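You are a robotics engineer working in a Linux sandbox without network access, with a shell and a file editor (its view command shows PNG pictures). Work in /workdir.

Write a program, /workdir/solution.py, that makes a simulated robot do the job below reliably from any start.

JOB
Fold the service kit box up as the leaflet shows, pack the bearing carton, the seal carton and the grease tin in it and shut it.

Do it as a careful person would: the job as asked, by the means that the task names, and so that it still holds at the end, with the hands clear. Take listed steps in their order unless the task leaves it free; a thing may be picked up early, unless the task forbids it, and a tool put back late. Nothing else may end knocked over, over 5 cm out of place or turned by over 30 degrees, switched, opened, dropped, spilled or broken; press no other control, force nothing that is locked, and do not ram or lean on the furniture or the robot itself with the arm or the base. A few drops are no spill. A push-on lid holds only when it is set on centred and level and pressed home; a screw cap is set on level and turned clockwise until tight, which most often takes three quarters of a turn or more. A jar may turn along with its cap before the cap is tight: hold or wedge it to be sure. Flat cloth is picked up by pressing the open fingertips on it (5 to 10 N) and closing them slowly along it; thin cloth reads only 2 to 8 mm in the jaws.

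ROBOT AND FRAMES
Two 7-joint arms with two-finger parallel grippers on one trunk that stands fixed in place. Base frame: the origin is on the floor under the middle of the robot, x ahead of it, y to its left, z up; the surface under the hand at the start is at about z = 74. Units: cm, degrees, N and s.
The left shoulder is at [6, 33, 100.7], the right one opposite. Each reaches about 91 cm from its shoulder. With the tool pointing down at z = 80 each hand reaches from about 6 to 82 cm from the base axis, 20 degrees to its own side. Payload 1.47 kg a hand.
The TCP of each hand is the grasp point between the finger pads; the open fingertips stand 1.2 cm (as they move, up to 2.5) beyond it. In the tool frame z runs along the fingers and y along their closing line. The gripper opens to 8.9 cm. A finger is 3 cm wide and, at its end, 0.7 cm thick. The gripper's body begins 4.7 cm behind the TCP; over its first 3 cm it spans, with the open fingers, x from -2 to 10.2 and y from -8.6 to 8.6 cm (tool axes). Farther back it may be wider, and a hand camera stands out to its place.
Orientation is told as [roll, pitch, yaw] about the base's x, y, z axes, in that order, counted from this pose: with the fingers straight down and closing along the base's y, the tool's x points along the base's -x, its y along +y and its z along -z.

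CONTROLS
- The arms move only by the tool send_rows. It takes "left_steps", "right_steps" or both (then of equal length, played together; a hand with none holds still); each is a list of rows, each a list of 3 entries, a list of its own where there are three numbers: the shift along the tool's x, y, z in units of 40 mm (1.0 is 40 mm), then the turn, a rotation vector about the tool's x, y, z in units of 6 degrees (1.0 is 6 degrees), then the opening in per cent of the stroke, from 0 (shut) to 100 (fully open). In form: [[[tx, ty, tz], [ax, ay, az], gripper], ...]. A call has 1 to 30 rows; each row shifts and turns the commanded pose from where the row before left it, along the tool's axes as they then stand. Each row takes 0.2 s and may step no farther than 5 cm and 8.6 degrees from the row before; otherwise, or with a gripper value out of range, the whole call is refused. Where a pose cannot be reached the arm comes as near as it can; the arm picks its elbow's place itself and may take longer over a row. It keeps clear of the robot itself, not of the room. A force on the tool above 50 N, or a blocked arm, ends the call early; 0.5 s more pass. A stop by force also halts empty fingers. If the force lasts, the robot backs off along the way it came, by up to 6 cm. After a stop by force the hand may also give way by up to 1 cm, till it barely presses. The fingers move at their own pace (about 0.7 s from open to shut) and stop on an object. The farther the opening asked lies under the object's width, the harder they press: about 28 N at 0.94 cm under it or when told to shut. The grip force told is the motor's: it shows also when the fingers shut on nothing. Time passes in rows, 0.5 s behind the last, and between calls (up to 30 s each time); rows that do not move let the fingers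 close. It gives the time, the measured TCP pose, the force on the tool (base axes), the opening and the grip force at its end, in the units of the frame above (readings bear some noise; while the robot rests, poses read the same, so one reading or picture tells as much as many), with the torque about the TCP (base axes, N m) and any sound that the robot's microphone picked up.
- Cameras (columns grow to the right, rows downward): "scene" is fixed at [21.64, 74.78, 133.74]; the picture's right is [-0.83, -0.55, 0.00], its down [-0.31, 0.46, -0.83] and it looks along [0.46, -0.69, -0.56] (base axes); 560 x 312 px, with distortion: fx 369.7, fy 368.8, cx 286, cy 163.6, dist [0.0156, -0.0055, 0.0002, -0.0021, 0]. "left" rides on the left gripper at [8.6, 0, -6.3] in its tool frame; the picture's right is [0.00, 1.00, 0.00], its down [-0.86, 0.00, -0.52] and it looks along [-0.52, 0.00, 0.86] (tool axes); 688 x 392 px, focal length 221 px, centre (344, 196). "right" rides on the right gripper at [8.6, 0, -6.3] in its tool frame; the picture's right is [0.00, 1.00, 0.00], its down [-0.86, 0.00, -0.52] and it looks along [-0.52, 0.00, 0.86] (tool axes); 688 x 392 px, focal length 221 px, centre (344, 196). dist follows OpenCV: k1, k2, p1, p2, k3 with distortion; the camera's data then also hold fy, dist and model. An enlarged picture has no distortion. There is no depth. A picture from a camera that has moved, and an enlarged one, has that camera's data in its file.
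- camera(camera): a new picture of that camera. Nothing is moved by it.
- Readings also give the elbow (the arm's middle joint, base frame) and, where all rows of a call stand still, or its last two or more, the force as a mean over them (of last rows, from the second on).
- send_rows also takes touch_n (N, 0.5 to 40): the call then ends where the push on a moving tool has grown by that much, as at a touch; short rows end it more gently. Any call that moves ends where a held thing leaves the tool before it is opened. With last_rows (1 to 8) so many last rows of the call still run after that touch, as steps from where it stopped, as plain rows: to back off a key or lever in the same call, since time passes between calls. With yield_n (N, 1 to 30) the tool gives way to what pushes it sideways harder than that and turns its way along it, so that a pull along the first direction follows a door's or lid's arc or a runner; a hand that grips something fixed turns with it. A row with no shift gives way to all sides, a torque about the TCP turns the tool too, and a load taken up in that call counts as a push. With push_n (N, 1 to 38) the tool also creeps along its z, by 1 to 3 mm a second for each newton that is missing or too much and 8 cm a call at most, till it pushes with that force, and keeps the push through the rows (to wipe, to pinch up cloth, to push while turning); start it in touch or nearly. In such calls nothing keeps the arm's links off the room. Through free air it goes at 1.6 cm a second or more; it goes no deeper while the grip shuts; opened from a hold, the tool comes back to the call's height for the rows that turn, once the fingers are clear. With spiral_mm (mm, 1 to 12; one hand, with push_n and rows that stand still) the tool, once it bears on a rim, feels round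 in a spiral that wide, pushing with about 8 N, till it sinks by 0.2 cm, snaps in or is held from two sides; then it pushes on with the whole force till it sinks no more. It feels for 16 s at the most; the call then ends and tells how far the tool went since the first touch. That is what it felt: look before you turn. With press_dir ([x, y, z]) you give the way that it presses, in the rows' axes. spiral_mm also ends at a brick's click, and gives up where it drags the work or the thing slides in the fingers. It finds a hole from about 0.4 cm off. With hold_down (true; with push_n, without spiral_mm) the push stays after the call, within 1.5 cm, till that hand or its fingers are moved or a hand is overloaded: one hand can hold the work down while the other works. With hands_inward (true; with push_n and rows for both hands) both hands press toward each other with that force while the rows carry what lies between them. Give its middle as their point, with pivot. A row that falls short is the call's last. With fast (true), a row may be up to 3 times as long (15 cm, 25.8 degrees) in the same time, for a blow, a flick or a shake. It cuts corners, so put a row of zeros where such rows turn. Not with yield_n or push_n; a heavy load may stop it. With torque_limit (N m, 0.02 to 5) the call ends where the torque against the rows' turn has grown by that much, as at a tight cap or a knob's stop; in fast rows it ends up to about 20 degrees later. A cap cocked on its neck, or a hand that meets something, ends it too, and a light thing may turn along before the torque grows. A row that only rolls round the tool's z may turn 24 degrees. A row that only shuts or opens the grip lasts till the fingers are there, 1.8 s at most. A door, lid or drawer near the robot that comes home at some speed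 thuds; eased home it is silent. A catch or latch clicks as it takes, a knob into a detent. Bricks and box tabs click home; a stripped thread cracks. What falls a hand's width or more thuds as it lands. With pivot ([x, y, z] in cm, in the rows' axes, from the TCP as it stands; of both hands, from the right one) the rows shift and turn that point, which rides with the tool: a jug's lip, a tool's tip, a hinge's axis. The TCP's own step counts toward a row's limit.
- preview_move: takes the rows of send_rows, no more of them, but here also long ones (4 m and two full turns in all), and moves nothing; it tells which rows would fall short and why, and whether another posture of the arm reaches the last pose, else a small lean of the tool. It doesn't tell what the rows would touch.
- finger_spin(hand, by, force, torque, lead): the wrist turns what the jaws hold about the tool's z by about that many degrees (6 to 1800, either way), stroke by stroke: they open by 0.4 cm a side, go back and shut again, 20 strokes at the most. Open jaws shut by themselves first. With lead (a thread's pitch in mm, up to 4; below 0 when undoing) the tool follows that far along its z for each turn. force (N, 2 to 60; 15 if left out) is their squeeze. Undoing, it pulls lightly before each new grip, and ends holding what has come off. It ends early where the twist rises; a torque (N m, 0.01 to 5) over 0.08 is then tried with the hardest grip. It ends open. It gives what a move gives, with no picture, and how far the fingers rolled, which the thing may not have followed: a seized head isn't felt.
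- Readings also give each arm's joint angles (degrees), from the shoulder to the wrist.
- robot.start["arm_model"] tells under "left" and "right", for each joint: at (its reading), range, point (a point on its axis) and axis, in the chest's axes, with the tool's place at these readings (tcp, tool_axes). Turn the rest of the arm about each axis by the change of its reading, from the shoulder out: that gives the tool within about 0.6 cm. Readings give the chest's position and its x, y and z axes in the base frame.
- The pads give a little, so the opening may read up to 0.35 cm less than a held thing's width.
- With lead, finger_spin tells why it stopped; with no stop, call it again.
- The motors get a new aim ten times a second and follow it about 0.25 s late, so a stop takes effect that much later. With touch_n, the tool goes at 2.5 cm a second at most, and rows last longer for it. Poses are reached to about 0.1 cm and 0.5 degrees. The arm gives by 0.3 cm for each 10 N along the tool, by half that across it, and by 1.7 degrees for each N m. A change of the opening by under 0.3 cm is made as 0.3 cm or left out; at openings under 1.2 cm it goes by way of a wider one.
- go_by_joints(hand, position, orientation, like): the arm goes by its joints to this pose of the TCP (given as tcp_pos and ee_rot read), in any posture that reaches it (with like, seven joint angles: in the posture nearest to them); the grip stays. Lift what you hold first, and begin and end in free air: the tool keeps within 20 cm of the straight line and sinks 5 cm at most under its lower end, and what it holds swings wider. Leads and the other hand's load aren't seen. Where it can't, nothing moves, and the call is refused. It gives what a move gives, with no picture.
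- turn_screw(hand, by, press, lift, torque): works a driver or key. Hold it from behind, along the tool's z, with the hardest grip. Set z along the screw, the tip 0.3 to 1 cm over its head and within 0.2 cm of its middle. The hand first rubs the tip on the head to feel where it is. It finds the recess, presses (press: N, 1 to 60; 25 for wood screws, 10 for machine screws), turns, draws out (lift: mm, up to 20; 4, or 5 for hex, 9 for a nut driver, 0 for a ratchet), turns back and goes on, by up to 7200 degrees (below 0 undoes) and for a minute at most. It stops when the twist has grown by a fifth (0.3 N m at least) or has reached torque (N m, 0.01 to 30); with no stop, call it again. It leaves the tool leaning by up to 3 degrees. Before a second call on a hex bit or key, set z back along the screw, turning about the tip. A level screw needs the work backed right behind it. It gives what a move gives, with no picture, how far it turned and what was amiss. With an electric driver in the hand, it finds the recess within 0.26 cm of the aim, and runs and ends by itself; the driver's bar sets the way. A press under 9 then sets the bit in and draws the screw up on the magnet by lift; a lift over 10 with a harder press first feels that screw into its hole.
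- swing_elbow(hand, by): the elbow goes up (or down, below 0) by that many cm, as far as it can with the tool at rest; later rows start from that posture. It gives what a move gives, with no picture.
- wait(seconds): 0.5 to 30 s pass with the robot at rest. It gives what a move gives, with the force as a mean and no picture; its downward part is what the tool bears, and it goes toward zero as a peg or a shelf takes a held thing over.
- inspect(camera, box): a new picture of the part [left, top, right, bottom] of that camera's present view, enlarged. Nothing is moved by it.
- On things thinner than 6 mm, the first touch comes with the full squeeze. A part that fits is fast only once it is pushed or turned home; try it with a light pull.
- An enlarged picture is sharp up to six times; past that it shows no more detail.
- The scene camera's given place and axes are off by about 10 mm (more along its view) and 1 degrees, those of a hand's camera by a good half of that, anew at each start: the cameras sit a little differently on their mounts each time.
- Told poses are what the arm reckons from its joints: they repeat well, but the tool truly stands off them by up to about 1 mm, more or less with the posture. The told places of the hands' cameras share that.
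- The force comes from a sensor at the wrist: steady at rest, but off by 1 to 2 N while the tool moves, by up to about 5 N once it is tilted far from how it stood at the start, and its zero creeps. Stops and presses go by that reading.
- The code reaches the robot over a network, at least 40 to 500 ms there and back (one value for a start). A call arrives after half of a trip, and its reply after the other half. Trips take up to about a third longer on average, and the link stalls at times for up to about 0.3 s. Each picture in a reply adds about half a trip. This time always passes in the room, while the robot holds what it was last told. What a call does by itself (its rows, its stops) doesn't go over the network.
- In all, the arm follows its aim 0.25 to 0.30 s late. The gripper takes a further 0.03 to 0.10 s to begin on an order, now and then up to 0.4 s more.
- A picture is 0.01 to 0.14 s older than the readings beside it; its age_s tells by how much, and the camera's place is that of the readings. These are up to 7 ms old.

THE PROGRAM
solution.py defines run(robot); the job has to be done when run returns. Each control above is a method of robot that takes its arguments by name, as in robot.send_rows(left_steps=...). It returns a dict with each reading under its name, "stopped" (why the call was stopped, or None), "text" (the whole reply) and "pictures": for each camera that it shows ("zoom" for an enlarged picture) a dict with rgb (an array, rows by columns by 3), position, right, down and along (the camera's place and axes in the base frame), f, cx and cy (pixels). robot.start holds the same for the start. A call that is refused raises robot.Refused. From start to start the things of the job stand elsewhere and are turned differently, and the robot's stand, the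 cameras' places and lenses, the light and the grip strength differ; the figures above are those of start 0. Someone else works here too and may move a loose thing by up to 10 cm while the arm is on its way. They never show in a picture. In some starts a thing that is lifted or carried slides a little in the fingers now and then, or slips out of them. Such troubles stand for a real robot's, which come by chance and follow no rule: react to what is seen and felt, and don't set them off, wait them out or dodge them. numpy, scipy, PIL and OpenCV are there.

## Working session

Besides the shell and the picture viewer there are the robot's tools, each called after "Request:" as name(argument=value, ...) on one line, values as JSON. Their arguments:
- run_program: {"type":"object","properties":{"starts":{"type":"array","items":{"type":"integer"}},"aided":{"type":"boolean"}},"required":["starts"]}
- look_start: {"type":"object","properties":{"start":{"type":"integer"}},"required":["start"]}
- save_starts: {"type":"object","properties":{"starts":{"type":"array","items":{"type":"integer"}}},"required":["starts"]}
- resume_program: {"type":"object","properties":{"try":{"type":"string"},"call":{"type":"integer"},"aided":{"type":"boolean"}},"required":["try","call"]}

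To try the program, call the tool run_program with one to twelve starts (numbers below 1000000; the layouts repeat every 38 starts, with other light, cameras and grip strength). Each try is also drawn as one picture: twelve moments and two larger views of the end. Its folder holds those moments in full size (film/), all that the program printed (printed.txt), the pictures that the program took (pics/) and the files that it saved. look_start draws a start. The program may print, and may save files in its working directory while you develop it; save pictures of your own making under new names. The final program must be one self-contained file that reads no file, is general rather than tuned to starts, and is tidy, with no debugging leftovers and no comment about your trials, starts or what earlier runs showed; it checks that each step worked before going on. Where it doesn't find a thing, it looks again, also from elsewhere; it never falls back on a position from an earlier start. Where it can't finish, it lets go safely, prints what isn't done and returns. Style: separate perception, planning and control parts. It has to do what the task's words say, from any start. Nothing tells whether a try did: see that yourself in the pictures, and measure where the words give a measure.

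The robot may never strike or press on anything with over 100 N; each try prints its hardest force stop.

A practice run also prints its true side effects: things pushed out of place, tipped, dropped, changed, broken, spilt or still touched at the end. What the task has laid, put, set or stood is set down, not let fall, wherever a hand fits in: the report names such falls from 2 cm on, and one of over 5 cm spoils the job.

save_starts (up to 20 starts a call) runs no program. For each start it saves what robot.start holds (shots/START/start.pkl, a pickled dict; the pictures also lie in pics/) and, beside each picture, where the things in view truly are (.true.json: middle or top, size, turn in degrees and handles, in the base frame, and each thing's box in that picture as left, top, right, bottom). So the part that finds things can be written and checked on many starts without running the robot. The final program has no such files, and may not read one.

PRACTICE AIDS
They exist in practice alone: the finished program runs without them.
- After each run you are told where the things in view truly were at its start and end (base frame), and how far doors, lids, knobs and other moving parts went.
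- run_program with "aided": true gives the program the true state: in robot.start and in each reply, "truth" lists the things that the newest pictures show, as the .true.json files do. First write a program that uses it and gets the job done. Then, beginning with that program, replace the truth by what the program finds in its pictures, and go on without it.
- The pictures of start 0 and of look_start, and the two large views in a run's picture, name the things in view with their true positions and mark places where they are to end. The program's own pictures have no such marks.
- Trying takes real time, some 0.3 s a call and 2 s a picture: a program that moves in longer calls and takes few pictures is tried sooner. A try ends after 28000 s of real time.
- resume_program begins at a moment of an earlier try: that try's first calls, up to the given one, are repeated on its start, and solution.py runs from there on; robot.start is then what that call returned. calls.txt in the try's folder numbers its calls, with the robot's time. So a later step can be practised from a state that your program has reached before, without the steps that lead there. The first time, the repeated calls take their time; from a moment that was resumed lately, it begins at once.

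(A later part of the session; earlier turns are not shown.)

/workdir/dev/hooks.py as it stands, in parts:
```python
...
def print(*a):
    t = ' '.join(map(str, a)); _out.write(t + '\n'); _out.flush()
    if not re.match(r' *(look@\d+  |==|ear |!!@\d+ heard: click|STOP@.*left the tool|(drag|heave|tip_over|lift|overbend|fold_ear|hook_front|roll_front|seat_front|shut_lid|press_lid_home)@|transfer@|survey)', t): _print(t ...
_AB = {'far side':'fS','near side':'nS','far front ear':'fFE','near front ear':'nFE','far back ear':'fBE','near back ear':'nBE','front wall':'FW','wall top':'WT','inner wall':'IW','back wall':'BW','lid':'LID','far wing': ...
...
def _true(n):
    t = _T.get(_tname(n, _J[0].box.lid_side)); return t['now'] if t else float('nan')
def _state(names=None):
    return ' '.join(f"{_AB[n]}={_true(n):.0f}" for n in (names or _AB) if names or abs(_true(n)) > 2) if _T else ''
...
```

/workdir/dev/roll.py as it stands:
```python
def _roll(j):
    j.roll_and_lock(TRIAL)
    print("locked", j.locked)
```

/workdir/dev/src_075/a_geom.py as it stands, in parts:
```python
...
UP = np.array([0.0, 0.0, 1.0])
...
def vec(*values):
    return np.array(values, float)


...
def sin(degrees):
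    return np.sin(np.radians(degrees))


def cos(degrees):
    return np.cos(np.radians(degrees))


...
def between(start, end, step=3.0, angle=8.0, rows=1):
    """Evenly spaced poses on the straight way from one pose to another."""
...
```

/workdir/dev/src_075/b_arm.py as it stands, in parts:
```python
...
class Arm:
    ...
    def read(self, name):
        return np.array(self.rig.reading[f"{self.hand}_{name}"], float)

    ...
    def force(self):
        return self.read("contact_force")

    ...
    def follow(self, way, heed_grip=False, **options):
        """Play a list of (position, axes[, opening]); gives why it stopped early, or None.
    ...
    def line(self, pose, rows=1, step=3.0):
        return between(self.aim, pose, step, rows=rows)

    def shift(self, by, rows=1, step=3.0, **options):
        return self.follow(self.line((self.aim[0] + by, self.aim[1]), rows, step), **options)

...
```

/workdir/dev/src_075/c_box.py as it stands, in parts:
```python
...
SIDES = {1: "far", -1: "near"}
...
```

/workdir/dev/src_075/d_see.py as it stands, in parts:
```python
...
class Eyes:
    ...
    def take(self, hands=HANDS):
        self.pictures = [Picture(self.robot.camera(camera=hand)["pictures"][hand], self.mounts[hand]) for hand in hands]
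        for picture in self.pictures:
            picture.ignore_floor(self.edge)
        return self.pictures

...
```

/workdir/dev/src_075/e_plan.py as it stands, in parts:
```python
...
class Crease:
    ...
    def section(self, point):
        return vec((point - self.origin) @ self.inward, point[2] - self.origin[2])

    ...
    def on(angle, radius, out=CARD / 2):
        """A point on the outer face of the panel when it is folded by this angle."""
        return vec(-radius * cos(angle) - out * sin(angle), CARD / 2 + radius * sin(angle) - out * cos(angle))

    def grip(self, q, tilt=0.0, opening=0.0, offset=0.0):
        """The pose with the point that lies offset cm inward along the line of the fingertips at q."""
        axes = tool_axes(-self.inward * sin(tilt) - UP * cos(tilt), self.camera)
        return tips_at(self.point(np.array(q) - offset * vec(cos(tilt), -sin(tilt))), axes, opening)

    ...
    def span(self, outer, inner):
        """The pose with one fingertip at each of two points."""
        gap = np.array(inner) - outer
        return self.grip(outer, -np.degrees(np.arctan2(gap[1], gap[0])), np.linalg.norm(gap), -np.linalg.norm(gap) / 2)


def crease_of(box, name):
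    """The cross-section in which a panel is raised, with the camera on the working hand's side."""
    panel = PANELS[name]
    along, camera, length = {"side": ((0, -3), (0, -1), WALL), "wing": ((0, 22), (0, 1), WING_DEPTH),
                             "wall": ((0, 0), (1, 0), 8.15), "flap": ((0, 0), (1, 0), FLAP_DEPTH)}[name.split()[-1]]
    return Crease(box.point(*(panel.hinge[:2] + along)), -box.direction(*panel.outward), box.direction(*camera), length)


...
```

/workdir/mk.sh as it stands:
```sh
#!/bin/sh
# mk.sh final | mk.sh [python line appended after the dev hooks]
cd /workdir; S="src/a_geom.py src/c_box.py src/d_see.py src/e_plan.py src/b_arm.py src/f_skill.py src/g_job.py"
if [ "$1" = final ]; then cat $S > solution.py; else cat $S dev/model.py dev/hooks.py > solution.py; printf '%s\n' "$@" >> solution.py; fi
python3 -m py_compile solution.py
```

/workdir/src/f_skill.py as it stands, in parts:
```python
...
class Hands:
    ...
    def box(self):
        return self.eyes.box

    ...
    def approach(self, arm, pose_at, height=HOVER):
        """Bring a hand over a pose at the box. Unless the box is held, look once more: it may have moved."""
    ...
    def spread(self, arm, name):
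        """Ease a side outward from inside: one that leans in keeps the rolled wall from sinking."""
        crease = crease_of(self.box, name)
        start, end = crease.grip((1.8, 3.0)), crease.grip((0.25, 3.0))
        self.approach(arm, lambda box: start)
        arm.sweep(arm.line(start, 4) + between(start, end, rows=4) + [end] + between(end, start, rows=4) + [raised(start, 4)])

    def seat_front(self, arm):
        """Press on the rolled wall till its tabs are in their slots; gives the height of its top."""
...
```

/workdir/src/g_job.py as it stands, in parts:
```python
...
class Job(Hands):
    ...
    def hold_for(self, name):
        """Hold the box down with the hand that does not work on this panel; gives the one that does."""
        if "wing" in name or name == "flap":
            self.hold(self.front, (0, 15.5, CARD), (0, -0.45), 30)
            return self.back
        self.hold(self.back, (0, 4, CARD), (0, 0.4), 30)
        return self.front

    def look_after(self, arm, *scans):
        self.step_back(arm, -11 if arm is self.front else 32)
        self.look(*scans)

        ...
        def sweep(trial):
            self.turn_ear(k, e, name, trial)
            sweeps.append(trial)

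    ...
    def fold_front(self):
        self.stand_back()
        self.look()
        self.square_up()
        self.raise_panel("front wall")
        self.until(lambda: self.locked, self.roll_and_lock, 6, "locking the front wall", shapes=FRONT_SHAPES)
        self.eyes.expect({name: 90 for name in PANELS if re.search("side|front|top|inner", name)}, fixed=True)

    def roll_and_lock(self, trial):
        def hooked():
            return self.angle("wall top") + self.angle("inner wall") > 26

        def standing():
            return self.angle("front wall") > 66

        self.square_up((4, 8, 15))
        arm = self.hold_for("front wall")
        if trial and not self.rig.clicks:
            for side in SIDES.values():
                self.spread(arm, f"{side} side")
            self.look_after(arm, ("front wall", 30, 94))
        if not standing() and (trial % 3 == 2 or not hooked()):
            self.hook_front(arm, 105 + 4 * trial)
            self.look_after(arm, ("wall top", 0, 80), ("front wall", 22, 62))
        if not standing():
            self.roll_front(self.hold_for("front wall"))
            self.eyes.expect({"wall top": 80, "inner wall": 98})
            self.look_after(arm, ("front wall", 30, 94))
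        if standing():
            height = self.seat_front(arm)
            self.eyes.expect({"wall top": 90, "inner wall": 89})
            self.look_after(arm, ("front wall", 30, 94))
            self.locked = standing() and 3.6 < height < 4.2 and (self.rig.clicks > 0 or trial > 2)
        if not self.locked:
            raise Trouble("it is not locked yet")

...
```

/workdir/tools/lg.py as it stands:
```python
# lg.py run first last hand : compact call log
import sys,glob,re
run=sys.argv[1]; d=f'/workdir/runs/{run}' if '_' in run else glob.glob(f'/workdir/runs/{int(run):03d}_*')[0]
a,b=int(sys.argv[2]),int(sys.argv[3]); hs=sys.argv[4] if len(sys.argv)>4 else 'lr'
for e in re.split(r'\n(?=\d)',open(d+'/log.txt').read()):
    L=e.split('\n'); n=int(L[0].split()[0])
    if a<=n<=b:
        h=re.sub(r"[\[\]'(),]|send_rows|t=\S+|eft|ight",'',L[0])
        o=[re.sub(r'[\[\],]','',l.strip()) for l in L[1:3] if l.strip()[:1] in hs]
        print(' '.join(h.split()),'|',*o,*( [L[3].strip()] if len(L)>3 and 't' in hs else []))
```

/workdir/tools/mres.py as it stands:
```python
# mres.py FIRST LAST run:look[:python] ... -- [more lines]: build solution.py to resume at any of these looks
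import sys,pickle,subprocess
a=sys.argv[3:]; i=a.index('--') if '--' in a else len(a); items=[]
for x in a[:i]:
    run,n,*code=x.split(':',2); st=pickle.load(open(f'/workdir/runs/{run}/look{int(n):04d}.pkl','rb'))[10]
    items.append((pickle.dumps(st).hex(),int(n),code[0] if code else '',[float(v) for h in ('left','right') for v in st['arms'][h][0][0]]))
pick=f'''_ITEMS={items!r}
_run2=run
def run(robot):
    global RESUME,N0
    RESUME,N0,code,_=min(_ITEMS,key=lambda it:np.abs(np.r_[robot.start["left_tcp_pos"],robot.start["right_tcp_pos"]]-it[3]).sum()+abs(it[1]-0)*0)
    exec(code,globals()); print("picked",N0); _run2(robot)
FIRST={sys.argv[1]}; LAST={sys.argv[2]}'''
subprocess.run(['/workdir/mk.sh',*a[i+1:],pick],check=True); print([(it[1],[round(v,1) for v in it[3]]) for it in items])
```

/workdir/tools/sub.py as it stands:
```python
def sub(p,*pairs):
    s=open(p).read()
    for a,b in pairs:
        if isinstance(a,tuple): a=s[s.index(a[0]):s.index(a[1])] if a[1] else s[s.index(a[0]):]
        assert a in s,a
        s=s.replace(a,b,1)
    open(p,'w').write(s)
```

```bash
cd /workdir; cat > dev/g1.py <<'E'
def _roll(j):
    arm = j.hold_for("front wall")
    for name in ("far side", "near side"):
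        crease = crease_of(j.box, name)
        start = crease.grip((1.8, 3.0))
        j.approach(arm, lambda box: start)
        arm.sweep(arm.line(start, 4))
        for s in (0.8, 0.5, 0.25, 0.0, -0.3, 0.25, 0.8, 1.8):
            arm.follow(arm.line(crease.grip((s, 3.0)), 3))
            j.eyes.take()
            print(name, s, arm.force.round(1), _state())
        arm.shift(UP * 4)
        j.eyes.take()
        print(name, _state())
E
python3 tools/mres.py 9 9 075_start113:331:TRIAL=1 -- "$(cat dev/g1.py)" "SETUP=_roll"; sed -n 260,384p src/d_see.py
```

```text
[(331, [52.9, 24.6, 94.0, 52.8, 1.1, 86.0])]
        return abs(outside(box.local(point), WALLS))

    patches = []
    for pixels in picture.blobs(kind):
        centre, size, angle = cv2.minAreaRect(np.float32(picture.on_plane(pixels, TABLE + 4)[:, :2]))
        distance = np.linalg.norm(centre - near[:2])
        if 3.5 < max(size) < 9 and distance < 8:
            patches.append((distance + min(size), vec(*centre, TABLE), angle + 90 * (size[0] > size[1])))
    if not patches:
        return None
    _, centre, yaw = min(patches, key=lambda patch: patch[0])
    yaw = max(yaw, yaw + 180, key=lambda yaw: from_walls(centre + vec(cos(yaw), sin(yaw), 0)))
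    return Thing(kind, centre, yaw, on_edge=True)


def scan_crease(box, name, pictures, low, high):
    """The angle of one crease at which the box covers most card and least table."""
    evidence = [np.float32(picture.card) - picture.table for picture in pictures]

    def score(angle):
        solids = box.folded({name: angle}).corners().values()
        return sum(shown[picture.draw(solids) > 0].sum() for picture, shown in zip(pictures, evidence))

    return max(np.arange(low, high + 1, 4.0), key=score)


def scan_ear(box, name, pictures):
    """The angle at which an ear best explains card over the table, a shaded face and a dark cut edge."""
    flat = RIMS[name][0]
    rim = flat[(np.abs(flat[:, 0]) > 11.8) & (np.abs(flat[:, 1]) > EAR_V + 0.8)] + UP * CARD / 2
    angles, scores = np.arange(-64, 101, 4.0), 0
    frames = [box.folded({name: angle}).frames()[name] for angle in angles]
    solids = [prism(PANELS[name].outline, 0, CARD) @ matrix.T + shift for matrix, shift in frames]
    edges = np.array([rim @ matrix.T + shift for matrix, shift in frames])
    for picture in pictures:
        red, _, blue = cv2.split(picture.rgb)
        free = picture.draw(corners for other, corners in box.corners().items() if other != name) == 0
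        shade = np.clip(0.75 - red / np.median(red[picture.card]), -0.45, 0.35) * (red > 1.25 * blue + 3)
        evidence = free * (np.float32(picture.card) - picture.table) + shade
        pixel = np.linalg.norm(solids[-1].mean(0) - picture.camera()[0]) / picture.focal
        disc = cv2.getStructuringElement(cv2.MORPH_ELLIPSE, (11, 11))
        dark = 1 - red / (cv2.morphologyEx(red, cv2.MORPH_CLOSE, disc) + 10)
        dark *= cv2.dilate(np.uint8(picture.card), np.ones((5, 5))) * ~picture.table * (cv2.blur(red, (9, 9)) > 30)
        scores += 5 * np.sqrt(sample(cv2.GaussianBlur(dark, (0, 0), 1.2), picture.project(edges))).mean(1)
        scores += pixel ** 2 * np.array([evidence[picture.draw([solid]) > 0].sum() for solid in solids])
    return angles[np.argmax(scores)]


class Eyes:
    """What the two hand cameras have shown of the box, the things and the table."""

    def __init__(self, robot):
        self.robot = robot
        self.mounts = {hand: np.zeros(6) for hand in HANDS}
        self.pictures = [Picture(robot.start["pictures"][hand], self.mounts[hand]) for hand in HANDS]
        self.box, self.things = None, {}
        self.clear, self.edge = None, 0.0
        self.fixed = set()

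    def take(self, hands=HANDS):
        self.pictures = [Picture(self.robot.camera(camera=hand)["pictures"][hand], self.mounts[hand]) for hand in hands]
        for picture in self.pictures:
            picture.ignore_floor(self.edge)
        return self.pictures

    def find_blank(self, pictures):
        """Find the flat blank, and learn from it how the cameras sit. Tells whether all pictures agree."""
        edge = Ground(pictures).edge
        for picture in pictures:
            picture.ignore_floor(edge)
        ground, fits = Ground(pictures), []
        for lid_side in (1, -1):
            box = Box((0, 0, 0), lid_side)
            for mount in self.mounts.values():
                mount[:] = 0
            box, good, bad = fit_box(box.at(ground.places(box, range(-90, 90, 5))), pictures, {},
                                     list(self.mounts.values()), (14, 12, 8, 5, 3, 2, 2))
            fits.append((good - bad, good, bad, box, [mount.copy() for mount in self.mounts.values()]))
        _, good, bad, self.box, mounts = max(fits, key=lambda fit: fit[0])
        for mount, value in zip(self.mounts.values(), mounts):
            mount[:] = value
        return good > 100 and bad < 0.2 * good

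    def map_table(self, pictures):
        self.find_things(pictures)
        ground = Ground(pictures)
        self.clear, self.edge = ground.clear(self.box, self.things.values()), ground.edge

    def find_things(self, pictures):
        found = {kind.name: find_thing(kind, pictures) for kind in KINDS}
        found = {name: thing for name, thing in found.items() if thing}
        self.things.update(found)
        return found

    def follow_box(self, scans=(), shapes=({},)):
        """Bring the box up to date with the newest pictures; tells whether they bear it out.

        Scans are (crease, lowest, highest angle); shapes are sets of crease angles to choose from."""
        pictures, known = self.pictures, self.box
        doubts = {name: 4.0 for name, angle in known.angles.items() if angle and "ear" not in name and name not in self.fixed}
        doubts.update({name: 12.0 for name in [*shapes[0], *(scan[0] for scan in scans)]})

        def fitted(box):
            for _ in range(2 if scans else 1):
                for name, low, high in scans:
                    box = box.folded({name: scan_crease(box, name, pictures, low, high)})
                box, good, bad = fit_box(box, pictures, doubts, reaches=(16, 10, 6, 3, 2))
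            return box, good, bad

        for search in (False, True):
            start = known.at(Ground(pictures).places(known, known.place[2] + np.arange(-40, 41, 4))) if search else known
            box, good, bad = max((fitted(start.folded(shape)) for shape in shapes), key=lambda fit: fit[1] - 2 * fit[2])
            self.agreement = good, bad
            if good > 30 and bad < 0.35 * good:
                self.box = box
                return True
        return False

    def expect(self, angles, fixed=False):
        """Take creases to stand at these angles; fixed ones are no longer fitted."""
        self.box = self.box.folded(angles)
        self.fixed |= set(angles) if fixed else set()

    def measure_ear(self, name):
        self.box = self.box.folded({name: scan_ear(self.box, name, self.pictures)})
```

Request:
resume_program(try="075_start113", call=331, aided=true)

```text
start 113: the program ran to its end; ended at 659 s after 68 calls; force stops 0; side effects: kit box is still touched; picture: runs/080_start113/film.png
truly, at the start (base frame, cm): service kit box middle [51.9, -5.7, 74.1], turned 174.0 degrees; bearing carton middle [71.8, -48.2, 74.8], turned 35.0 degrees; service kit box inside top [51.9, -5.9, 74.3], turned 174.0 degrees; seal carton middle [46.3, -42.4, 74.8], turned -93.0 degrees; grease tin middle [62.4, 18.1, 74.9], turned 37.0 degrees; service kit box lid flap middle [48.9, -34.3, 74.1], turned to 0.0 degrees (shut 90.0, open 0.0); service kit box lid middle [49.9, -25.3, 74.1], turned to 0.0 degrees (shut 90.0, open 0.0); service kit box right lid wing middle [39.8, -24.5, 74.1], turned to 0.0 degrees (shut 90.0, open 0.0); service kit box left lid wing middle [59.9, -26.6, 74.1], turned to 0.0 degrees (shut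 90.0, open 0.0); service kit box right front ear middle [42.0, 5.5, 74.1], turned to 0.0 degrees (shut 90.0, open 0.0); service kit box right side middle [40.9, -4.6, 74.1], turned to 0.0 degrees (shut 90.0, open 0.0); service kit box front wall middle [52.9, 4.3, 74.1], turned to -0.0 degrees (shut 90.0, open 0.0); service kit box back wall middle [50.8, -15.8, 74.1], turned to -0.0 degrees (shut 90.0, open 0.0); service kit box wall top middle [53.2, 6.5, 74.1], turned to 0.0 degrees (shut 90.0, open 0.0); service kit box inner wall middle [53.4, 8.7, 74.1], turned to 0.0 degrees (shut 90.0, open 0.0); service kit box right back ear middle [39.9, -14.5, 74.1], turned to 0.0 degrees (shut 90.0, open 0.0)
truly, at the end (base frame, cm): service kit box middle [52.9, 4.7, 74.1], turned 177.0 degrees; bearing carton middle [71.8, -48.2, 74.8], turned 35.0 degrees; service kit box inside top [52.9, 4.5, 74.3], turned 177.0 degrees; service kit box back wall middle [52.4, -5.4, 74.1], turned to 0.0 degrees (shut 90.0, open 0.0); service kit box right side middle [43.9, 5.1, 76.1], turned to 92.4 degrees (shut 90.0, open 0.0); service kit box right back ear middle [45.6, -3.0, 75.9], turned to 83.2 degrees (shut 90.0, open 0.0); service kit box left back ear middle [59.4, -3.8, 75.9], turned to 83.2 degrees (shut 90.0, open 0.0); service kit box right front ear middle [46.6, 12.9, 75.9], turned to 88.2 degrees (shut 90.0, open 0.0); service kit box left side middle [62.0, 4.2, 76.1], turned to 92.4 degrees (shut 90.0, open 0.0); service kit box inner wall middle [53.4, 13.4, 78.5], turned to 59.3 degrees (shut 90.0, open 0.0); service kit box wall top middle [53.5, 15.2, 77.4], turned to 48.1 degrees (shut 90.0, open 0.0); service kit box front wall middle [53.4, 14.0, 75.6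], turned to 50.5 degrees (shut 90.0, open 0.0); service kit box left front ear middle [60.1, 12.2, 75.9], turned to 88.2 degrees (shut 90.0, open 0.0); service kit box lid middle [51.9, -14.9, 74.1], turned to -0.0 degrees (shut 90.0, open 0.0); service kit box right lid wing middle [41.8, -14.7, 74.2], turned to 1.3 degrees (shut 90.0, open 0.0); service kit box left lid wing middle [62.0, -15.7, 74.2], turned to 1.3 degrees (shut 90.0, open 0.0)
truly, parts that move: service kit box lid flap turns from 90 (shut) to 0 (open) degrees: 0 at the start, 0 to 0 on the way, 0 at the end; service kit box lid turns from 90 (shut) to 0 (open) degrees: 0 at the start, 0 to 0 on the way, -0 at the end; service kit box right lid wing turns from 90 (shut) to 0 (open) degrees: 0 at the start, 0 to 1.4 on the way, 1.3 at the end; service kit box left lid wing turns from 90 (shut) to 0 (open) degrees: 0 at the start, 0 to 1.3 on the way, 1.3 at the end; service kit box right front ear turns from 90 (shut) to 0 (open) degrees: 0 at the start, 0 to 88.2 on the way, 88.2 at the end; service kit box right side turns from 90 (shut) to 0 (open) degrees: 0 at the start, 0 to 92.4 on the way, 92.4 at the end; service kit box front wall turns from 90 (shut) to 0 (open) degrees: -0 at the start, -0 to 50.9 on the way, 50.5 at the end; service kit box back wall turns from 90 (shut) to 0 (open) degrees: -0 at the start, -0 to -0 on the way, 0 at the end
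picked 331
far side 0.8 [-0.6  0.2 -0.1] fS=80 nS=92 fFE=84 nFE=88 fBE=83 nBE=83 FW=51 WT=51 IW=62
far side 0.5 [-0.8 -0.2 -0.2] fS=75 nS=92 fFE=84 nFE=88 fBE=83 nBE=83 FW=51 WT=49 IW=61
far side 0.25 [-0.9 -0.1 -0.2] fS=72 nS=92 fFE=84 nFE=88 fBE=83 nBE=83 FW=51 WT=48 IW=60
far side 0.0 [-0.1 -0.2  1.7] fS=76 nS=92 fFE=84 nFE=88 fBE=83 nBE=83 FW=50 WT=48 IW=59
far side -0.3 [-0.5 -0.4  0.9] fS=71 nS=92 fFE=84 nFE=88 fBE=83 nBE=83 FW=50 WT=48 IW=59
far side 0.25 [1.  1.6 2.7] fS=78 nS=92 fFE=84 nFE=88 fBE=83 nBE=83 FW=50 WT=48 IW=59
far side 0.8 [0.7 1.  3.5] fS=86 nS=92 fFE=84 nFE=88 fBE=83 nBE=83 FW=50 WT=48 IW=59
far side 1.8 [ 0.4  0.3 -0.2] fS=92 nS=92 fFE=88 nFE=88 fBE=83 nBE=83 FW=50 WT=48 IW=59
far side fS=92 nS=92 fFE=88 nFE=88 fBE=83 nBE=83 FW=50 WT=48 IW=59
near side 0.8 [ 0.4  0.6 -0.5] fS=92 nS=80 fFE=88 nFE=84 fBE=83 nBE=83 FW=50 WT=48 IW=59
near side 0.5 [0.7 0.4 0.5] fS=92 nS=76 fFE=88 nFE=84 fBE=83 nBE=83 FW=50 WT=48 IW=59
near side 0.25 [1.1 0.5 0. ] fS=92 nS=72 fFE=88 nFE=84 fBE=83 nBE=83 FW=50 WT=48 IW=59
near side 0.0 [0.9 1.1 1.6] fS=92 nS=71 fFE=88 nFE=84 fBE=83 nBE=83 FW=50 WT=48 IW=59
near side -0.3 [ 1.2  0.8 -0.3] fS=92 nS=72 fFE=88 nFE=84 fBE=83 nBE=83 FW=50 WT=48 IW=59
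near side 0.25 [ 0.  -0.7  2.7] fS=92 nS=80 fFE=88 nFE=84 fBE=83 nBE=83 FW=50 WT=48 IW=59
near side 0.8 [-0.7  0.2  4.2] fS=92 nS=88 fFE=88 nFE=85 fBE=83 nBE=83 FW=50 WT=48 IW=59
near side 1.8 [ 0.3  0.  -0.2] fS=92 nS=92 fFE=88 nFE=88 fBE=83 nBE=83 FW=50 WT=48 IW=59
near side fS=92 nS=92 fFE=88 nFE=88 fBE=83 nBE=83 FW=50 WT=48 IW=59
The box is folded, packed and shut.
end fS=92 nS=92 fFE=88 nFE=88 fBE=83 nBE=83 FW=50 WT=48 IW=59 cpu 2
```

```bash
cd /workdir; for r in 076_start113:291:294 077_start89:317:320 075_start113:291:295 075_start89:317:321 075_start87:310:313; do IFS=: read d a b <<< "$r"; echo $d; python3 - $d $a $b <<'E'
import sys,re
d,a,b=sys.argv[1],int(sys.argv[2]),int(sys.argv[3])
for e in re.split(r'\n(?=\d)',open(f'/workdir/runs/{d}/log.txt').read()):
    L=e.split('\n'); n=int(L[0].split()[0])
    if a<=n<=b: print(n,L[3].split(']')[1])
E
done; grep -h "^fold_ear\|^  ear\|^tip_over.* FW\|^lift.* FW" runs/075_start87/dev.txt | head -12; grep -A3 "^2[3-9][0-9] " runs/075_start87/log.txt | grep fS= | sed 's/.*\]//' | uniq | head -40
```

```text
076_start113
291  fS=89 nS=89 fFE=89 nFE=89 fBE=83 nBE=83 FW=82 WT=38
292  fS=89 nS=89 fFE=89 nFE=89 fBE=83 nBE=83 FW=85 WT=38
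293  fS=90 nS=90 fFE=90 nFE=90 fBE=83 nBE=83 FW=88 WT=98 IW=28
294  fS=90 nS=90 fFE=89 nFE=89 fBE=83 nBE=83 FW=88 WT=98 IW=42
077_start89
317  fS=89 nS=88 fFE=89 nFE=89 fBE=83 nBE=82 FW=86 WT=38
318  fS=89 nS=88 fFE=89 nFE=89 fBE=83 nBE=82 FW=88 WT=38
319  fS=90 nS=90 fFE=90 nFE=90 fBE=83 nBE=82 FW=91 WT=98 IW=18
320  fS=90 nS=90 fFE=90 nFE=90 fBE=83 nBE=82 FW=91 WT=99 IW=23
075_start113
291  fS=89 nS=89 fFE=89 nFE=89 fBE=83 nBE=83 FW=80 WT=38
292  fS=89 nS=89 fFE=88 nFE=88 fBE=83 nBE=83 FW=73 WT=45
293  fS=92 nS=92 fFE=100 nFE=100 fBE=83 nBE=83 FW=76 WT=63 IW=60
294  fS=92 nS=92 fFE=100 nFE=100 fBE=83 nBE=83 FW=88 WT=39 IW=96
295  fS=92 nS=92 fFE=100 nFE=100 fBE=83 nBE=83 FW=91 WT=39 IW=102
075_start89
317  fS=89 nS=88 fFE=89 nFE=89 fBE=83 nBE=82 FW=82 WT=37
318  fS=89 nS=88 fFE=88 nFE=88 fBE=83 nBE=82 FW=72 WT=50
319  fS=92 nS=92 fFE=100 nFE=100 fBE=83 nBE=82 FW=74 WT=69 IW=53
320  fS=92 nS=92 fFE=89 nFE=89 fBE=83 nBE=82 FW=85 WT=48 IW=96
321  fS=92 nS=92 fFE=90 nFE=90 fBE=83 nBE=82 FW=89 WT=73 IW=78
075_start87
310  fS=89 nS=88 fFE=89 nFE=89 fBE=84 nBE=82 FW=82 WT=37
311  fS=89 nS=88 fFE=89 nFE=89 fBE=84 nBE=82 FW=81 WT=42
312  fS=90 nS=90 fFE=90 nFE=90 fBE=84 nBE=82 FW=90 WT=98 IW=24
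313  fS=90 nS=90 fFE=90 nFE=90 fBE=84 nBE=82 FW=90 WT=98 IW=40
fold_ear@201 1 -1 158  | fS=83 nS=96 fFE=83 nFE=-45 fBE=-45 nBE=-45 
  ear fFE=84/83
fold_ear@217 1 1 158  | fS=82 nS=96 fFE=83 nFE=-45 fBE=84 nBE=-45 
  ear fBE=88/84
fold_ear@233 -1 -1 158  | fS=90 nS=83 fFE=83 nFE=82 fBE=84 nBE=-45 
  ear nFE=84/82
fold_ear@249 -1 1 158  | fS=90 nS=83 fFE=83 nFE=82 fBE=84 nBE=82 
  ear nBE=84/82
tip_over@279 FW 48  | FW=21 
lift@300 FW 3  | FW=41 
 fS=90 nS=83 fFE=83 nFE=-45 fBE=84 nBE=-45
 fS=90 nS=83 fFE=83 nFE=160 fBE=84 nBE=-45
 fS=90 nS=83 fFE=83 nFE=82 fBE=84 nBE=-45
 fS=90 nS=91 fFE=83 nFE=82 fBE=84 nBE=-45
 fS=90 nS=83 fFE=83 nFE=82 fBE=84 nBE=-45
 fS=90 nS=83 fFE=83 nFE=82 fBE=84 nBE=159
 fS=90 nS=83 fFE=83 nFE=82 fBE=84 nBE=82
 fS=90 nS=91 fFE=83 nFE=82 fBE=84 nBE=82
 fS=90 nS=90 fFE=83 nFE=82 fBE=84 nBE=82
 fS=89 nS=90 fFE=85 nFE=86 fBE=84 nBE=82 FW=47
 fS=89 nS=89 fFE=84 nFE=85 fBE=84 nBE=82 FW=43 WT=2
 fS=89 nS=90 fFE=83 nFE=82 fBE=84 nBE=82 FW=21
 fS=88 nS=88 fFE=89 nFE=89 fBE=84 nBE=82 FW=86 WT=7 IW=5
```

```bash
cd /workdir; python3 tools/lg.py 079_start89 489 498 l | cut -c1-120; cat > dev/g1.py <<'E'
def _roll(j):
    arm = j.hold_for("front wall")
    crease, angles = crease_of(j.box, "front wall"), j.box.angles
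    rest = 51
    def wide(tilt):
        return 8.6 * vec(cos(tilt), sin(tilt))
    def say(*a):
        j.eyes.take(); print(*a, arm.force.round(1), crease.section(arm.tip).round(2), round(arm.width, 2), ' '.join(f"{_AB[n]}={_true(n):.1f}" for n in ('far side', 'near side', 'far front ear', 'front wall', 'wall top', 'inner wall')))
    outer = crease.on(rest, 3.2) - (1.0, 0)
    start = crease.span(outer, outer + wide(58))
    back = (start[0] - 7 * start[1][:, 2],) + start[1:]
    j.approach(arm, lambda box: back)
    raising = [crease.span(crease.on(angle, 3.2), crease.on(angle, 3.2) + wide(tilt)) for angle, tilt in np.linspace((rest, 58), (91, 68), 9)]
    outer = crease.on(91, 3.2)
    arm.follow(arm.line(back, 4) + between(back, start, rows=6) + raising); say('up')
    arm.follow([crease.span(o, p) for o, p in zip(np.linspace(outer, (-0.1, 2.6), 14), np.linspace(outer + wide(68), (1.3, 5.0), 14))]); say('over')
    for z in np.arange(4.6, 2.0, -0.25):
        arm.follow(arm.line(crease.span((-0.1, z - 2.4), (1.3, z)), 3)); say('z', round(z, 2))
        if arm.force[2] > 38 or _true('wall top') > 88: break
    arm.follow(arm.line(crease.span((-0.1, 2.6), (1.5, 5.4)), 5)); say('off')
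E
python3 tools/mres.py 9 9 075_start113:331:TRIAL=1 -- "$(cat dev/g1.py)" "SETUP=_roll"
```

```text
489 l 4 | l p=52.6 13.41 81.24 r=-0.1 -0.1 -179.9 F=0.1 0.4 0.1 w=0.0 j=22 19 0 119 0 41 23
490 l 2 | l p=52.61 13.38 80.72 r=-0.1 -0.1 -179.9 F=-0.3 1.0 1.7 w=0.0 j=22 20 0 120 0 41 23
491 l 2 | l p=52.59 13.36 80.63 r=-0.1 0.0 -179.9 F=-0.5 1.1 4.5 w=0.0 j=22 20 0 120 0 40 23
492 l 2 | l p=52.59 13.36 80.61 r=-0.1 0.0 -180.0 F=-2.6 0.8 7.2 w=0.0 j=22 20 0 120 0 40 23
493 l 2 | l p=52.59 13.35 80.6 r=-0.1 0.0 -180.0 F=-4.6 1.7 11.6 w=0.0 j=22 20 0 120 0 40 23
494 l 2 | l p=52.61 13.29 80.59 r=-0.1 0.0 -180.0 F=-6.5 2.0 15.3 w=0.0 j=22 20 0 120 0 40 23
495 l 2 | l p=52.61 13.27 80.56 r=-0.1 0.0 -180.0 F=-8.4 3.1 18.3 w=0.0 j=22 20 0 120 0 40 23
496 l 2 | l p=52.61 13.24 80.52 r=-0.1 0.0 180.0 F=-9.5 2.4 20.4 w=0.0 j=22 20 0 120 0 40 23
497 l 2 | l p=52.62 13.23 80.48 r=-0.1 0.0 180.0 F=-11.9 3.2 24.6 w=0.0 j=22 20 0 119 0 40 23
498 l 4 | l p=52.61 13.37 85.24 r=-0.1 -0.1 -179.9 F=0.2 0.5 0.1 w=0.0 j=22 15 1 118 0 47 23
[(331, [52.9, 24.6, 94.0, 52.8, 1.1, 86.0])]
```

Request:
resume_program(try="075_start113", call=331, aided=true)

```text
start 113: the program ran to its end; ended at 652 s after 51 calls; force stops 0; side effects: kit box is still touched; kit box front is still touched; picture: runs/081_start113/film.png
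truly, at the start (base frame, cm): service kit box middle [51.9, -5.7, 74.1], turned 174.0 degrees; bearing carton middle [71.8, -48.2, 74.8], turned 35.0 degrees; service kit box inside top [51.9, -5.9, 74.3], turned 174.0 degrees; seal carton middle [46.3, -42.4, 74.8], turned -93.0 degrees; grease tin middle [62.4, 18.1, 74.9], turned 37.0 degrees; service kit box lid flap middle [48.9, -34.3, 74.1], turned to 0.0 degrees (shut 90.0, open 0.0); service kit box lid middle [49.9, -25.3, 74.1], turned to 0.0 degrees (shut 90.0, open 0.0); service kit box right lid wing middle [39.8, -24.5, 74.1], turned to 0.0 degrees (shut 90.0, open 0.0); service kit box left lid wing middle [59.9, -26.6, 74.1], turned to 0.0 degrees (shut 90.0, open 0.0); service kit box right front ear middle [42.0, 5.5, 74.1], turned to 0.0 degrees (shut 90.0, open 0.0); service kit box right side middle [40.9, -4.6, 74.1], turned to 0.0 degrees (shut 90.0, open 0.0); service kit box front wall middle [52.9, 4.3, 74.1], turned to -0.0 degrees (shut 90.0, open 0.0); service kit box back wall middle [50.8, -15.8, 74.1], turned to -0.0 degrees (shut 90.0, open 0.0); service kit box wall top middle [53.2, 6.5, 74.1], turned to 0.0 degrees (shut 90.0, open 0.0); service kit box inner wall middle [53.4, 8.7, 74.1], turned to 0.0 degrees (shut 90.0, open 0.0); service kit box right back ear middle [39.9, -14.5, 74.1], turned to 0.0 degrees (shut 90.0, open 0.0)
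truly, at the end (base frame, cm): service kit box middle [52.9, 4.6, 74.1], turned 177.0 degrees; bearing carton middle [71.8, -48.2, 74.8], turned 35.0 degrees; service kit box inside top [52.9, 4.4, 74.3], turned 177.0 degrees; seal carton middle [46.3, -42.4, 74.8], turned -93.0 degrees; service kit box wall top middle [53.4, 13.1, 78.2], turned to 50.8 degrees (shut 90.0, open 0.0); service kit box front wall middle [53.4, 13.1, 76.0], turned to 81.1 degrees (shut 90.0, open 0.0); service kit box inner wall middle [53.3, 11.1, 78.0], turned to 62.0 degrees (shut 90.0, open 0.0); service kit box back wall middle [52.4, -5.4, 74.2], turned to 0.0 degrees (shut 90.0, open 0.0); service kit box right front ear middle [46.6, 12.8, 75.9], turned to 89.2 degrees (shut 90.0, open 0.0); service kit box left front ear middle [60.0, 12.1, 75.9], turned to 89.2 degrees (shut 90.0, open 0.0); service kit box right back ear middle [45.6, -3.1, 75.9], turned to 83.2 degrees (shut 90.0, open 0.0); service kit box left back ear middle [59.4, -3.8, 75.9], turned to 83.2 degrees (shut 90.0, open 0.0); service kit box right side middle [43.9, 5.1, 76.1], turned to 92.4 degrees (shut 90.0, open 0.0); service kit box left side middle [62.0, 4.1, 76.1], turned to 92.4 degrees (shut 90.0, open 0.0); service kit box lid middle [51.9, -15.0, 74.2], turned to -0.0 degrees (shut 90.0, open 0.0); service kit box right lid wing middle [41.8, -14.7, 74.2], turned to 1.3 degrees (shut 90.0, open 0.0)
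truly, parts that move: service kit box lid flap turns from 90 (shut) to 0 (open) degrees: 0 at the start, 0 to 0 on the way, 0 at the end; service kit box lid turns from 90 (shut) to 0 (open) degrees: 0 at the start, 0 to 0 on the way, -0 at the end; service kit box right lid wing turns from 90 (shut) to 0 (open) degrees: 0 at the start, 0 to 1.4 on the way, 1.3 at the end; service kit box left lid wing turns from 90 (shut) to 0 (open) degrees: 0 at the start, 0 to 1.3 on the way, 1.3 at the end; service kit box right front ear turns from 90 (shut) to 0 (open) degrees: 0 at the start, 0 to 89.3 on the way, 89.2 at the end; service kit box right side turns from 90 (shut) to 0 (open) degrees: 0 at the start, 0 to 92.4 on the way, 92.4 at the end; service kit box front wall turns from 90 (shut) to 0 (open) degrees: -0 at the start, -0 to 84.2 on the way, 81.1 at the end; service kit box back wall turns from 90 (shut) to 0 (open) degrees: -0 at the start, -0 to -0 on the way, 0 at the end
picked 331
up [-0.3  4.8  1.8] [1.37 7.42] 8.65 fS=92.3 nS=92.3 fFE=89.3 FW=84.2 WT=50.7 IW=62.0
over [1.9 4.2 2.2] [0.46 3.91] 2.81 fS=92.3 nS=92.3 fFE=89.3 FW=82.1 WT=50.7 IW=62.0
z 4.6 [1.2 5.1 2.6] [0.44 3.53] 2.81 fS=92.3 nS=92.3 fFE=89.2 FW=80.3 WT=50.7 IW=62.0
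z 4.35 [0.8 5.4 2.3] [0.39 3.21] 2.81 fS=92.3 nS=92.3 fFE=89.1 FW=77.2 WT=50.7 IW=62.0
z 4.1 [0.8 4.7 3.3] [0.42 2.98] 2.84 fS=92.3 nS=92.3 fFE=89.1 FW=76.7 WT=51.2 IW=62.0
z 3.85 [1.9 4.4 3.2] [0.45 2.85] 2.84 fS=92.3 nS=92.3 fFE=89.1 FW=76.1 WT=56.7 IW=62.8
z 3.6 [2.  3.9 3.6] [0.5 2.6] 2.87 fS=92.3 nS=92.3 fFE=89.1 FW=75.8 WT=60.3 IW=65.6
z 3.35 [1.2 4.5 6.2] [0.54 2.53] 2.9 fS=92.3 nS=92.3 fFE=89.1 FW=76.0 WT=60.7 IW=67.2
z 3.1 [-0.8  4.4 10.7] [0.59 2.43] 2.97 fS=92.3 nS=92.3 fFE=89.1 FW=76.4 WT=60.3 IW=68.3
z 2.85 [-2.1  5.2 14.9] [0.6  2.39] 3.0 fS=92.3 nS=92.3 fFE=89.1 FW=77.3 WT=58.9 IW=71.1
z 2.6 [-0.3  3.4 17.1] [0.66 2.31] 3.04 fS=92.3 nS=92.3 fFE=89.1 FW=78.2 WT=58.2 IW=73.2
z 2.35 [-4.2  4.8 22.9] [0.69 2.27] 3.07 fS=92.4 nS=92.3 fFE=89.2 FW=78.9 WT=58.8 IW=73.3
z 2.1 [-5.4  4.5 27.9] [0.71 2.22] 3.07 fS=92.4 nS=92.4 fFE=89.2 FW=79.3 WT=60.0 IW=72.5
off [ 1.5  4.5 -2. ] [0.52 3.97] 3.14 fS=92.4 nS=92.4 fFE=89.2 FW=81.1 WT=50.8 IW=62.0
The box is folded, packed and shut.
end fS=92 nS=92 fFE=89 nFE=89 fBE=83 nBE=83 FW=81 WT=51 IW=62 cpu 2
```

```bash
cd /workdir; python3 - <<'E'
exec(open('/workdir/tools/sub.py').read())
sub('src/g_job.py',
('''        if trial and not self.rig.clicks:
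            for side in SIDES.values():
                self.spread(arm, f"{side} side")
            self.look_after(arm, ("front wall", 30, 94))
''',''),
('''        if standing():
            height = self.seat_front(arm)''','''        if standing():
            if trial > 1 and not self.rig.clicks:
                self.spread(arm, "far side")
                self.spread(arm, "near side")
            height = self.seat_front(arm)'''),
('(self.rig.clicks > 0 or trial > 2)','(self.rig.clicks > 0 or trial > 5)'),
('self.roll_and_lock, 6,','self.roll_and_lock, 8,'))
sub('src/f_skill.py',('crease.grip((1.8, 3.0)), crease.grip((0.25, 3.0))','crease.grip((2.0, 3.0)), crease.grip((0.8, 3.0))'))
E
python3 tools/mres.py 9 9 075_start89:471:TRIAL=2 -- "$(cat dev/roll.py)" "SETUP=_roll"
for x in "90 411" "92 467" "94 663" "96 416" "96 507"; do set -- $x; echo "== $1"; grep -B3 -A3 "STOP@$2" runs/075_start$1/dev.txt | cut -c1-170; done
```

```text
[(471, [52.3, 25.9, 94.0, 52.4, 2.4, 86.0])]
== 90
tip_over@388 fW 37 1  | fW=13 
  look@396  (417, 16) [ 0.06 -0.16 -0.05] fW=11/13
  look@405  (196, 13) [ 0.06 -0.18 -0.29]
   STOP@411 stopped in row 3 (right hand): the force on the tool passed its limit at 50 N (the readings are from after the
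tip_over@414 FL 43  | FL=18 
  look@422  (425, 14) [ 0.02 -0.19 -0.22] FL=19/18
  look@426  (256, 28) [ 0.1  -0.24 -0.02]
== 92
tip_over@445 fW 37 1  | fW=13 
  look@453  (333, 10) [-0.11 -0.02  0.16] fW=12/13
  look@457  (254, 39) [-0.19 -0.04  0.22]
   STOP@467 stopped in row 17 (right hand): the force on the tool passed its limit at 50 N (the readings are from after th
tip_over@470 FL 43  | FL=12 
  look@478  (357, 9) [-0.12  0.01  0.41] FL=11/12
  look@482  (224, 9) [-0.23  0.04  0.23]
== 94
transfer@614 g -1  |  
transfer@633 g -1  |  
== shut the lid @638 t=1177.3
   STOP@663 stopped in row 2 (right hand): the force on the tool passed its limit at 50 N (the readings are from after the
shut_lid@670  | fS=89 nS=90 fFE=90 nFE=90 fBE=89 nBE=89 FW=89 WT=92 IW=87 BW=88 LID=94 fW=100 nW=101 FL=86 
press_lid_home@674 3.59 | fS=89 nS=90 fFE=90 nFE=90 fBE=89 nBE=89 FW=89 WT=92 IW=87 BW=88 LID=94 fW=100 nW=101 FL=85 
  look@681  (385, 8) [ 0.04 -0.05 -0.3 ] BW=89/88 LID=94/94
== 96
tip_over@394 fW 37 1  | fW=13 
  look@402  (368, 11) [-0.    0.1  -0.01] fW=14/13
  look@411  (161, 19) [-0.01  0.16 -0.15]
   STOP@416 stopped in row 13 (left hand): the force on the tool passed its limit at 50 N (the readings are from after the
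tip_over@419 FL 43  | FL=7 
  look@427  (355, 17) [ 0.04  0.16 -0.03] FL=9/7
lift@440 nW 4  | nW=43 
== 96
   STOP@481 stopped in row 9 (right hand): the held thing left the tool; the commanded pose is now the measured one
tip_over@485 FL 43  | FL=4 
  look@493  (410, 27) [0.07 0.11 0.12] FL=4/4
   STOP@507 stopped in row 18 (left hand): the force on the tool passed its limit at 50 N (the readings are from after the
tip_over@510 FL 43  | FL=13 
  look@518  (398, 22) [-0.01  0.12 -0.04] FL=17/13
lift@531 FL 6  | FL=46 
```

Request:
resume_program(try="075_start89", call=471, aided=true)

```text
start 89: the program ran to its end; ended at 906 s after 28 calls; force stops 0; side effects: kit box is still touched; picture: runs/082_start89/film.png
truly, at the start (base frame, cm): service kit box middle [52.0, 4.1, 74.1], turned -160.0 degrees; bearing carton middle [74.5, -26.9, 74.8], turned -159.0 degrees; service kit box inside top [52.1, 3.9, 74.3], turned -160.0 degrees; seal carton middle [54.2, -39.5, 74.8], turned 130.0 degrees; grease tin middle [67.9, 38.0, 74.9], turned -82.0 degrees; service kit box inner wall middle [47.0, 17.7, 74.1], turned to 0.0 degrees (shut 90.0, open 0.0); service kit box wall top middle [47.7, 15.6, 74.1], turned to 0.0 degrees (shut 90.0, open 0.0); service kit box front wall middle [48.5, 13.5, 74.1], turned to -0.0 degrees (shut 90.0, open 0.0); service kit box right lid wing middle [49.5, -18.1, 74.1], turned to 0.0 degrees (shut 90.0, open 0.0); service kit box right front ear middle [38.1, 9.7, 74.1], turned to 0.0 degrees (shut 90.0, open 0.0); service kit box right back ear middle [45.2, -9.2, 74.1], turned to 0.0 degrees (shut 90.0, open 0.0); service kit box left front ear middle [58.8, 17.4, 74.1], turned to 0.0 degrees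 (shut 90.0, open 0.0); service kit box lid middle [58.9, -14.3, 74.1], turned to 0.0 degrees (shut 90.0, open 0.0); service kit box right side middle [41.7, 0.2, 74.1], turned to 0.0 degrees (shut 90.0, open 0.0); service kit box back wall middle [55.5, -5.4, 74.1], turned to -0.0 degrees (shut 90.0, open 0.0); service kit box lid flap middle [62.1, -22.9, 74.1], turned to 0.0 degrees (shut 90.0, open 0.0)
truly, at the end (base frame, cm): service kit box middle [52.3, 6.0, 74.1], turned -179.0 degrees; bearing carton middle [74.5, -26.9, 74.8], turned -159.0 degrees; service kit box inside top [52.3, 5.8, 74.3], turned -179.0 degrees; seal carton middle [54.2, -39.5, 74.8], turned 130.0 degrees; service kit box back wall middle [52.5, -4.1, 74.1], turned to 0.1 degrees (shut 90.0, open 0.0); service kit box left back ear middle [59.5, -1.9, 76.1], turned to 82.6 degrees (shut 90.0, open 0.0); service kit box right back ear middle [45.5, -2.3, 76.1], turned to 82.2 degrees (shut 90.0, open 0.0); service kit box left side middle [61.5, 6.2, 76.1], turned to 88.9 degrees (shut 90.0, open 0.0); service kit box right side middle [43.1, 5.8, 76.1], turned to 88.9 degrees (shut 90.0, open 0.0); service kit box inner wall middle [52.1, 13.4, 76.1], turned to 89.7 degrees (shut 90.0, open 0.0); service kit box wall top middle [52.1, 13.8, 78.0], turned to 89.2 degrees (shut 90.0, open 0.0); service kit box front wall middle [52.1, 14.2, 76.1], turned to 89.2 degrees (shut 90.0, open 0.0); service kit box left front ear middle [58.9, 14.0, 76.1], turned to 89.5 degrees (shut 90.0, open 0.0); service kit box right front ear middle [45.3, 13.7, 76.1], turned to 89.5 degrees (shut 90.0, open 0.0); service kit box lid middle [52.8, -13.6, 74.2], turned to -0.1 degrees (shut 90.0,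 open 0.0); service kit box left lid wing middle [62.9, -13.7, 74.2], turned to 1.3 degrees (shut 90.0, open 0.0)
truly, parts that move: service kit box inner wall turns from 90 (shut) to 0 (open) degrees: 0 at the start, 0 to 105.8 on the way, 89.7 at the end; service kit box wall top turns from 90 (shut) to 0 (open) degrees: 0 at the start, 0 to 89.2 on the way, 89.2 at the end; service kit box front wall turns from 90 (shut) to 0 (open) degrees: -0 at the start, -0 to 90.8 on the way, 89.2 at the end; service kit box right lid wing turns from 90 (shut) to 0 (open) degrees: 0 at the start, 0 to 1.3 on the way, 1.3 at the end; service kit box right front ear turns from 90 (shut) to 0 (open) degrees: 0 at the start, 0 to 89.5 on the way, 89.5 at the end; service kit box right back ear turns from 90 (shut) to 0 (open) degrees: 0 at the start, 0 to 82.2 on the way, 82.2 at the end; service kit box left front ear turns from 90 (shut) to 0 (open) degrees: 0 at the start, 0 to 89.5 on the way, 89.5 at the end; service kit box lid turns from 90 (shut) to 0 (open) degrees: 0 at the start, -0.1 to 0 on the way, -0.1 at the end
picked 471
spread@482 fS  | fS=88 
spread@485 nS  | nS=88 
locked True
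The box is folded, packed and shut.
end fS=89 nS=89 fFE=90 fBE=83 nBE=82 FW=89 WT=89 IW=90 cpu 1
```

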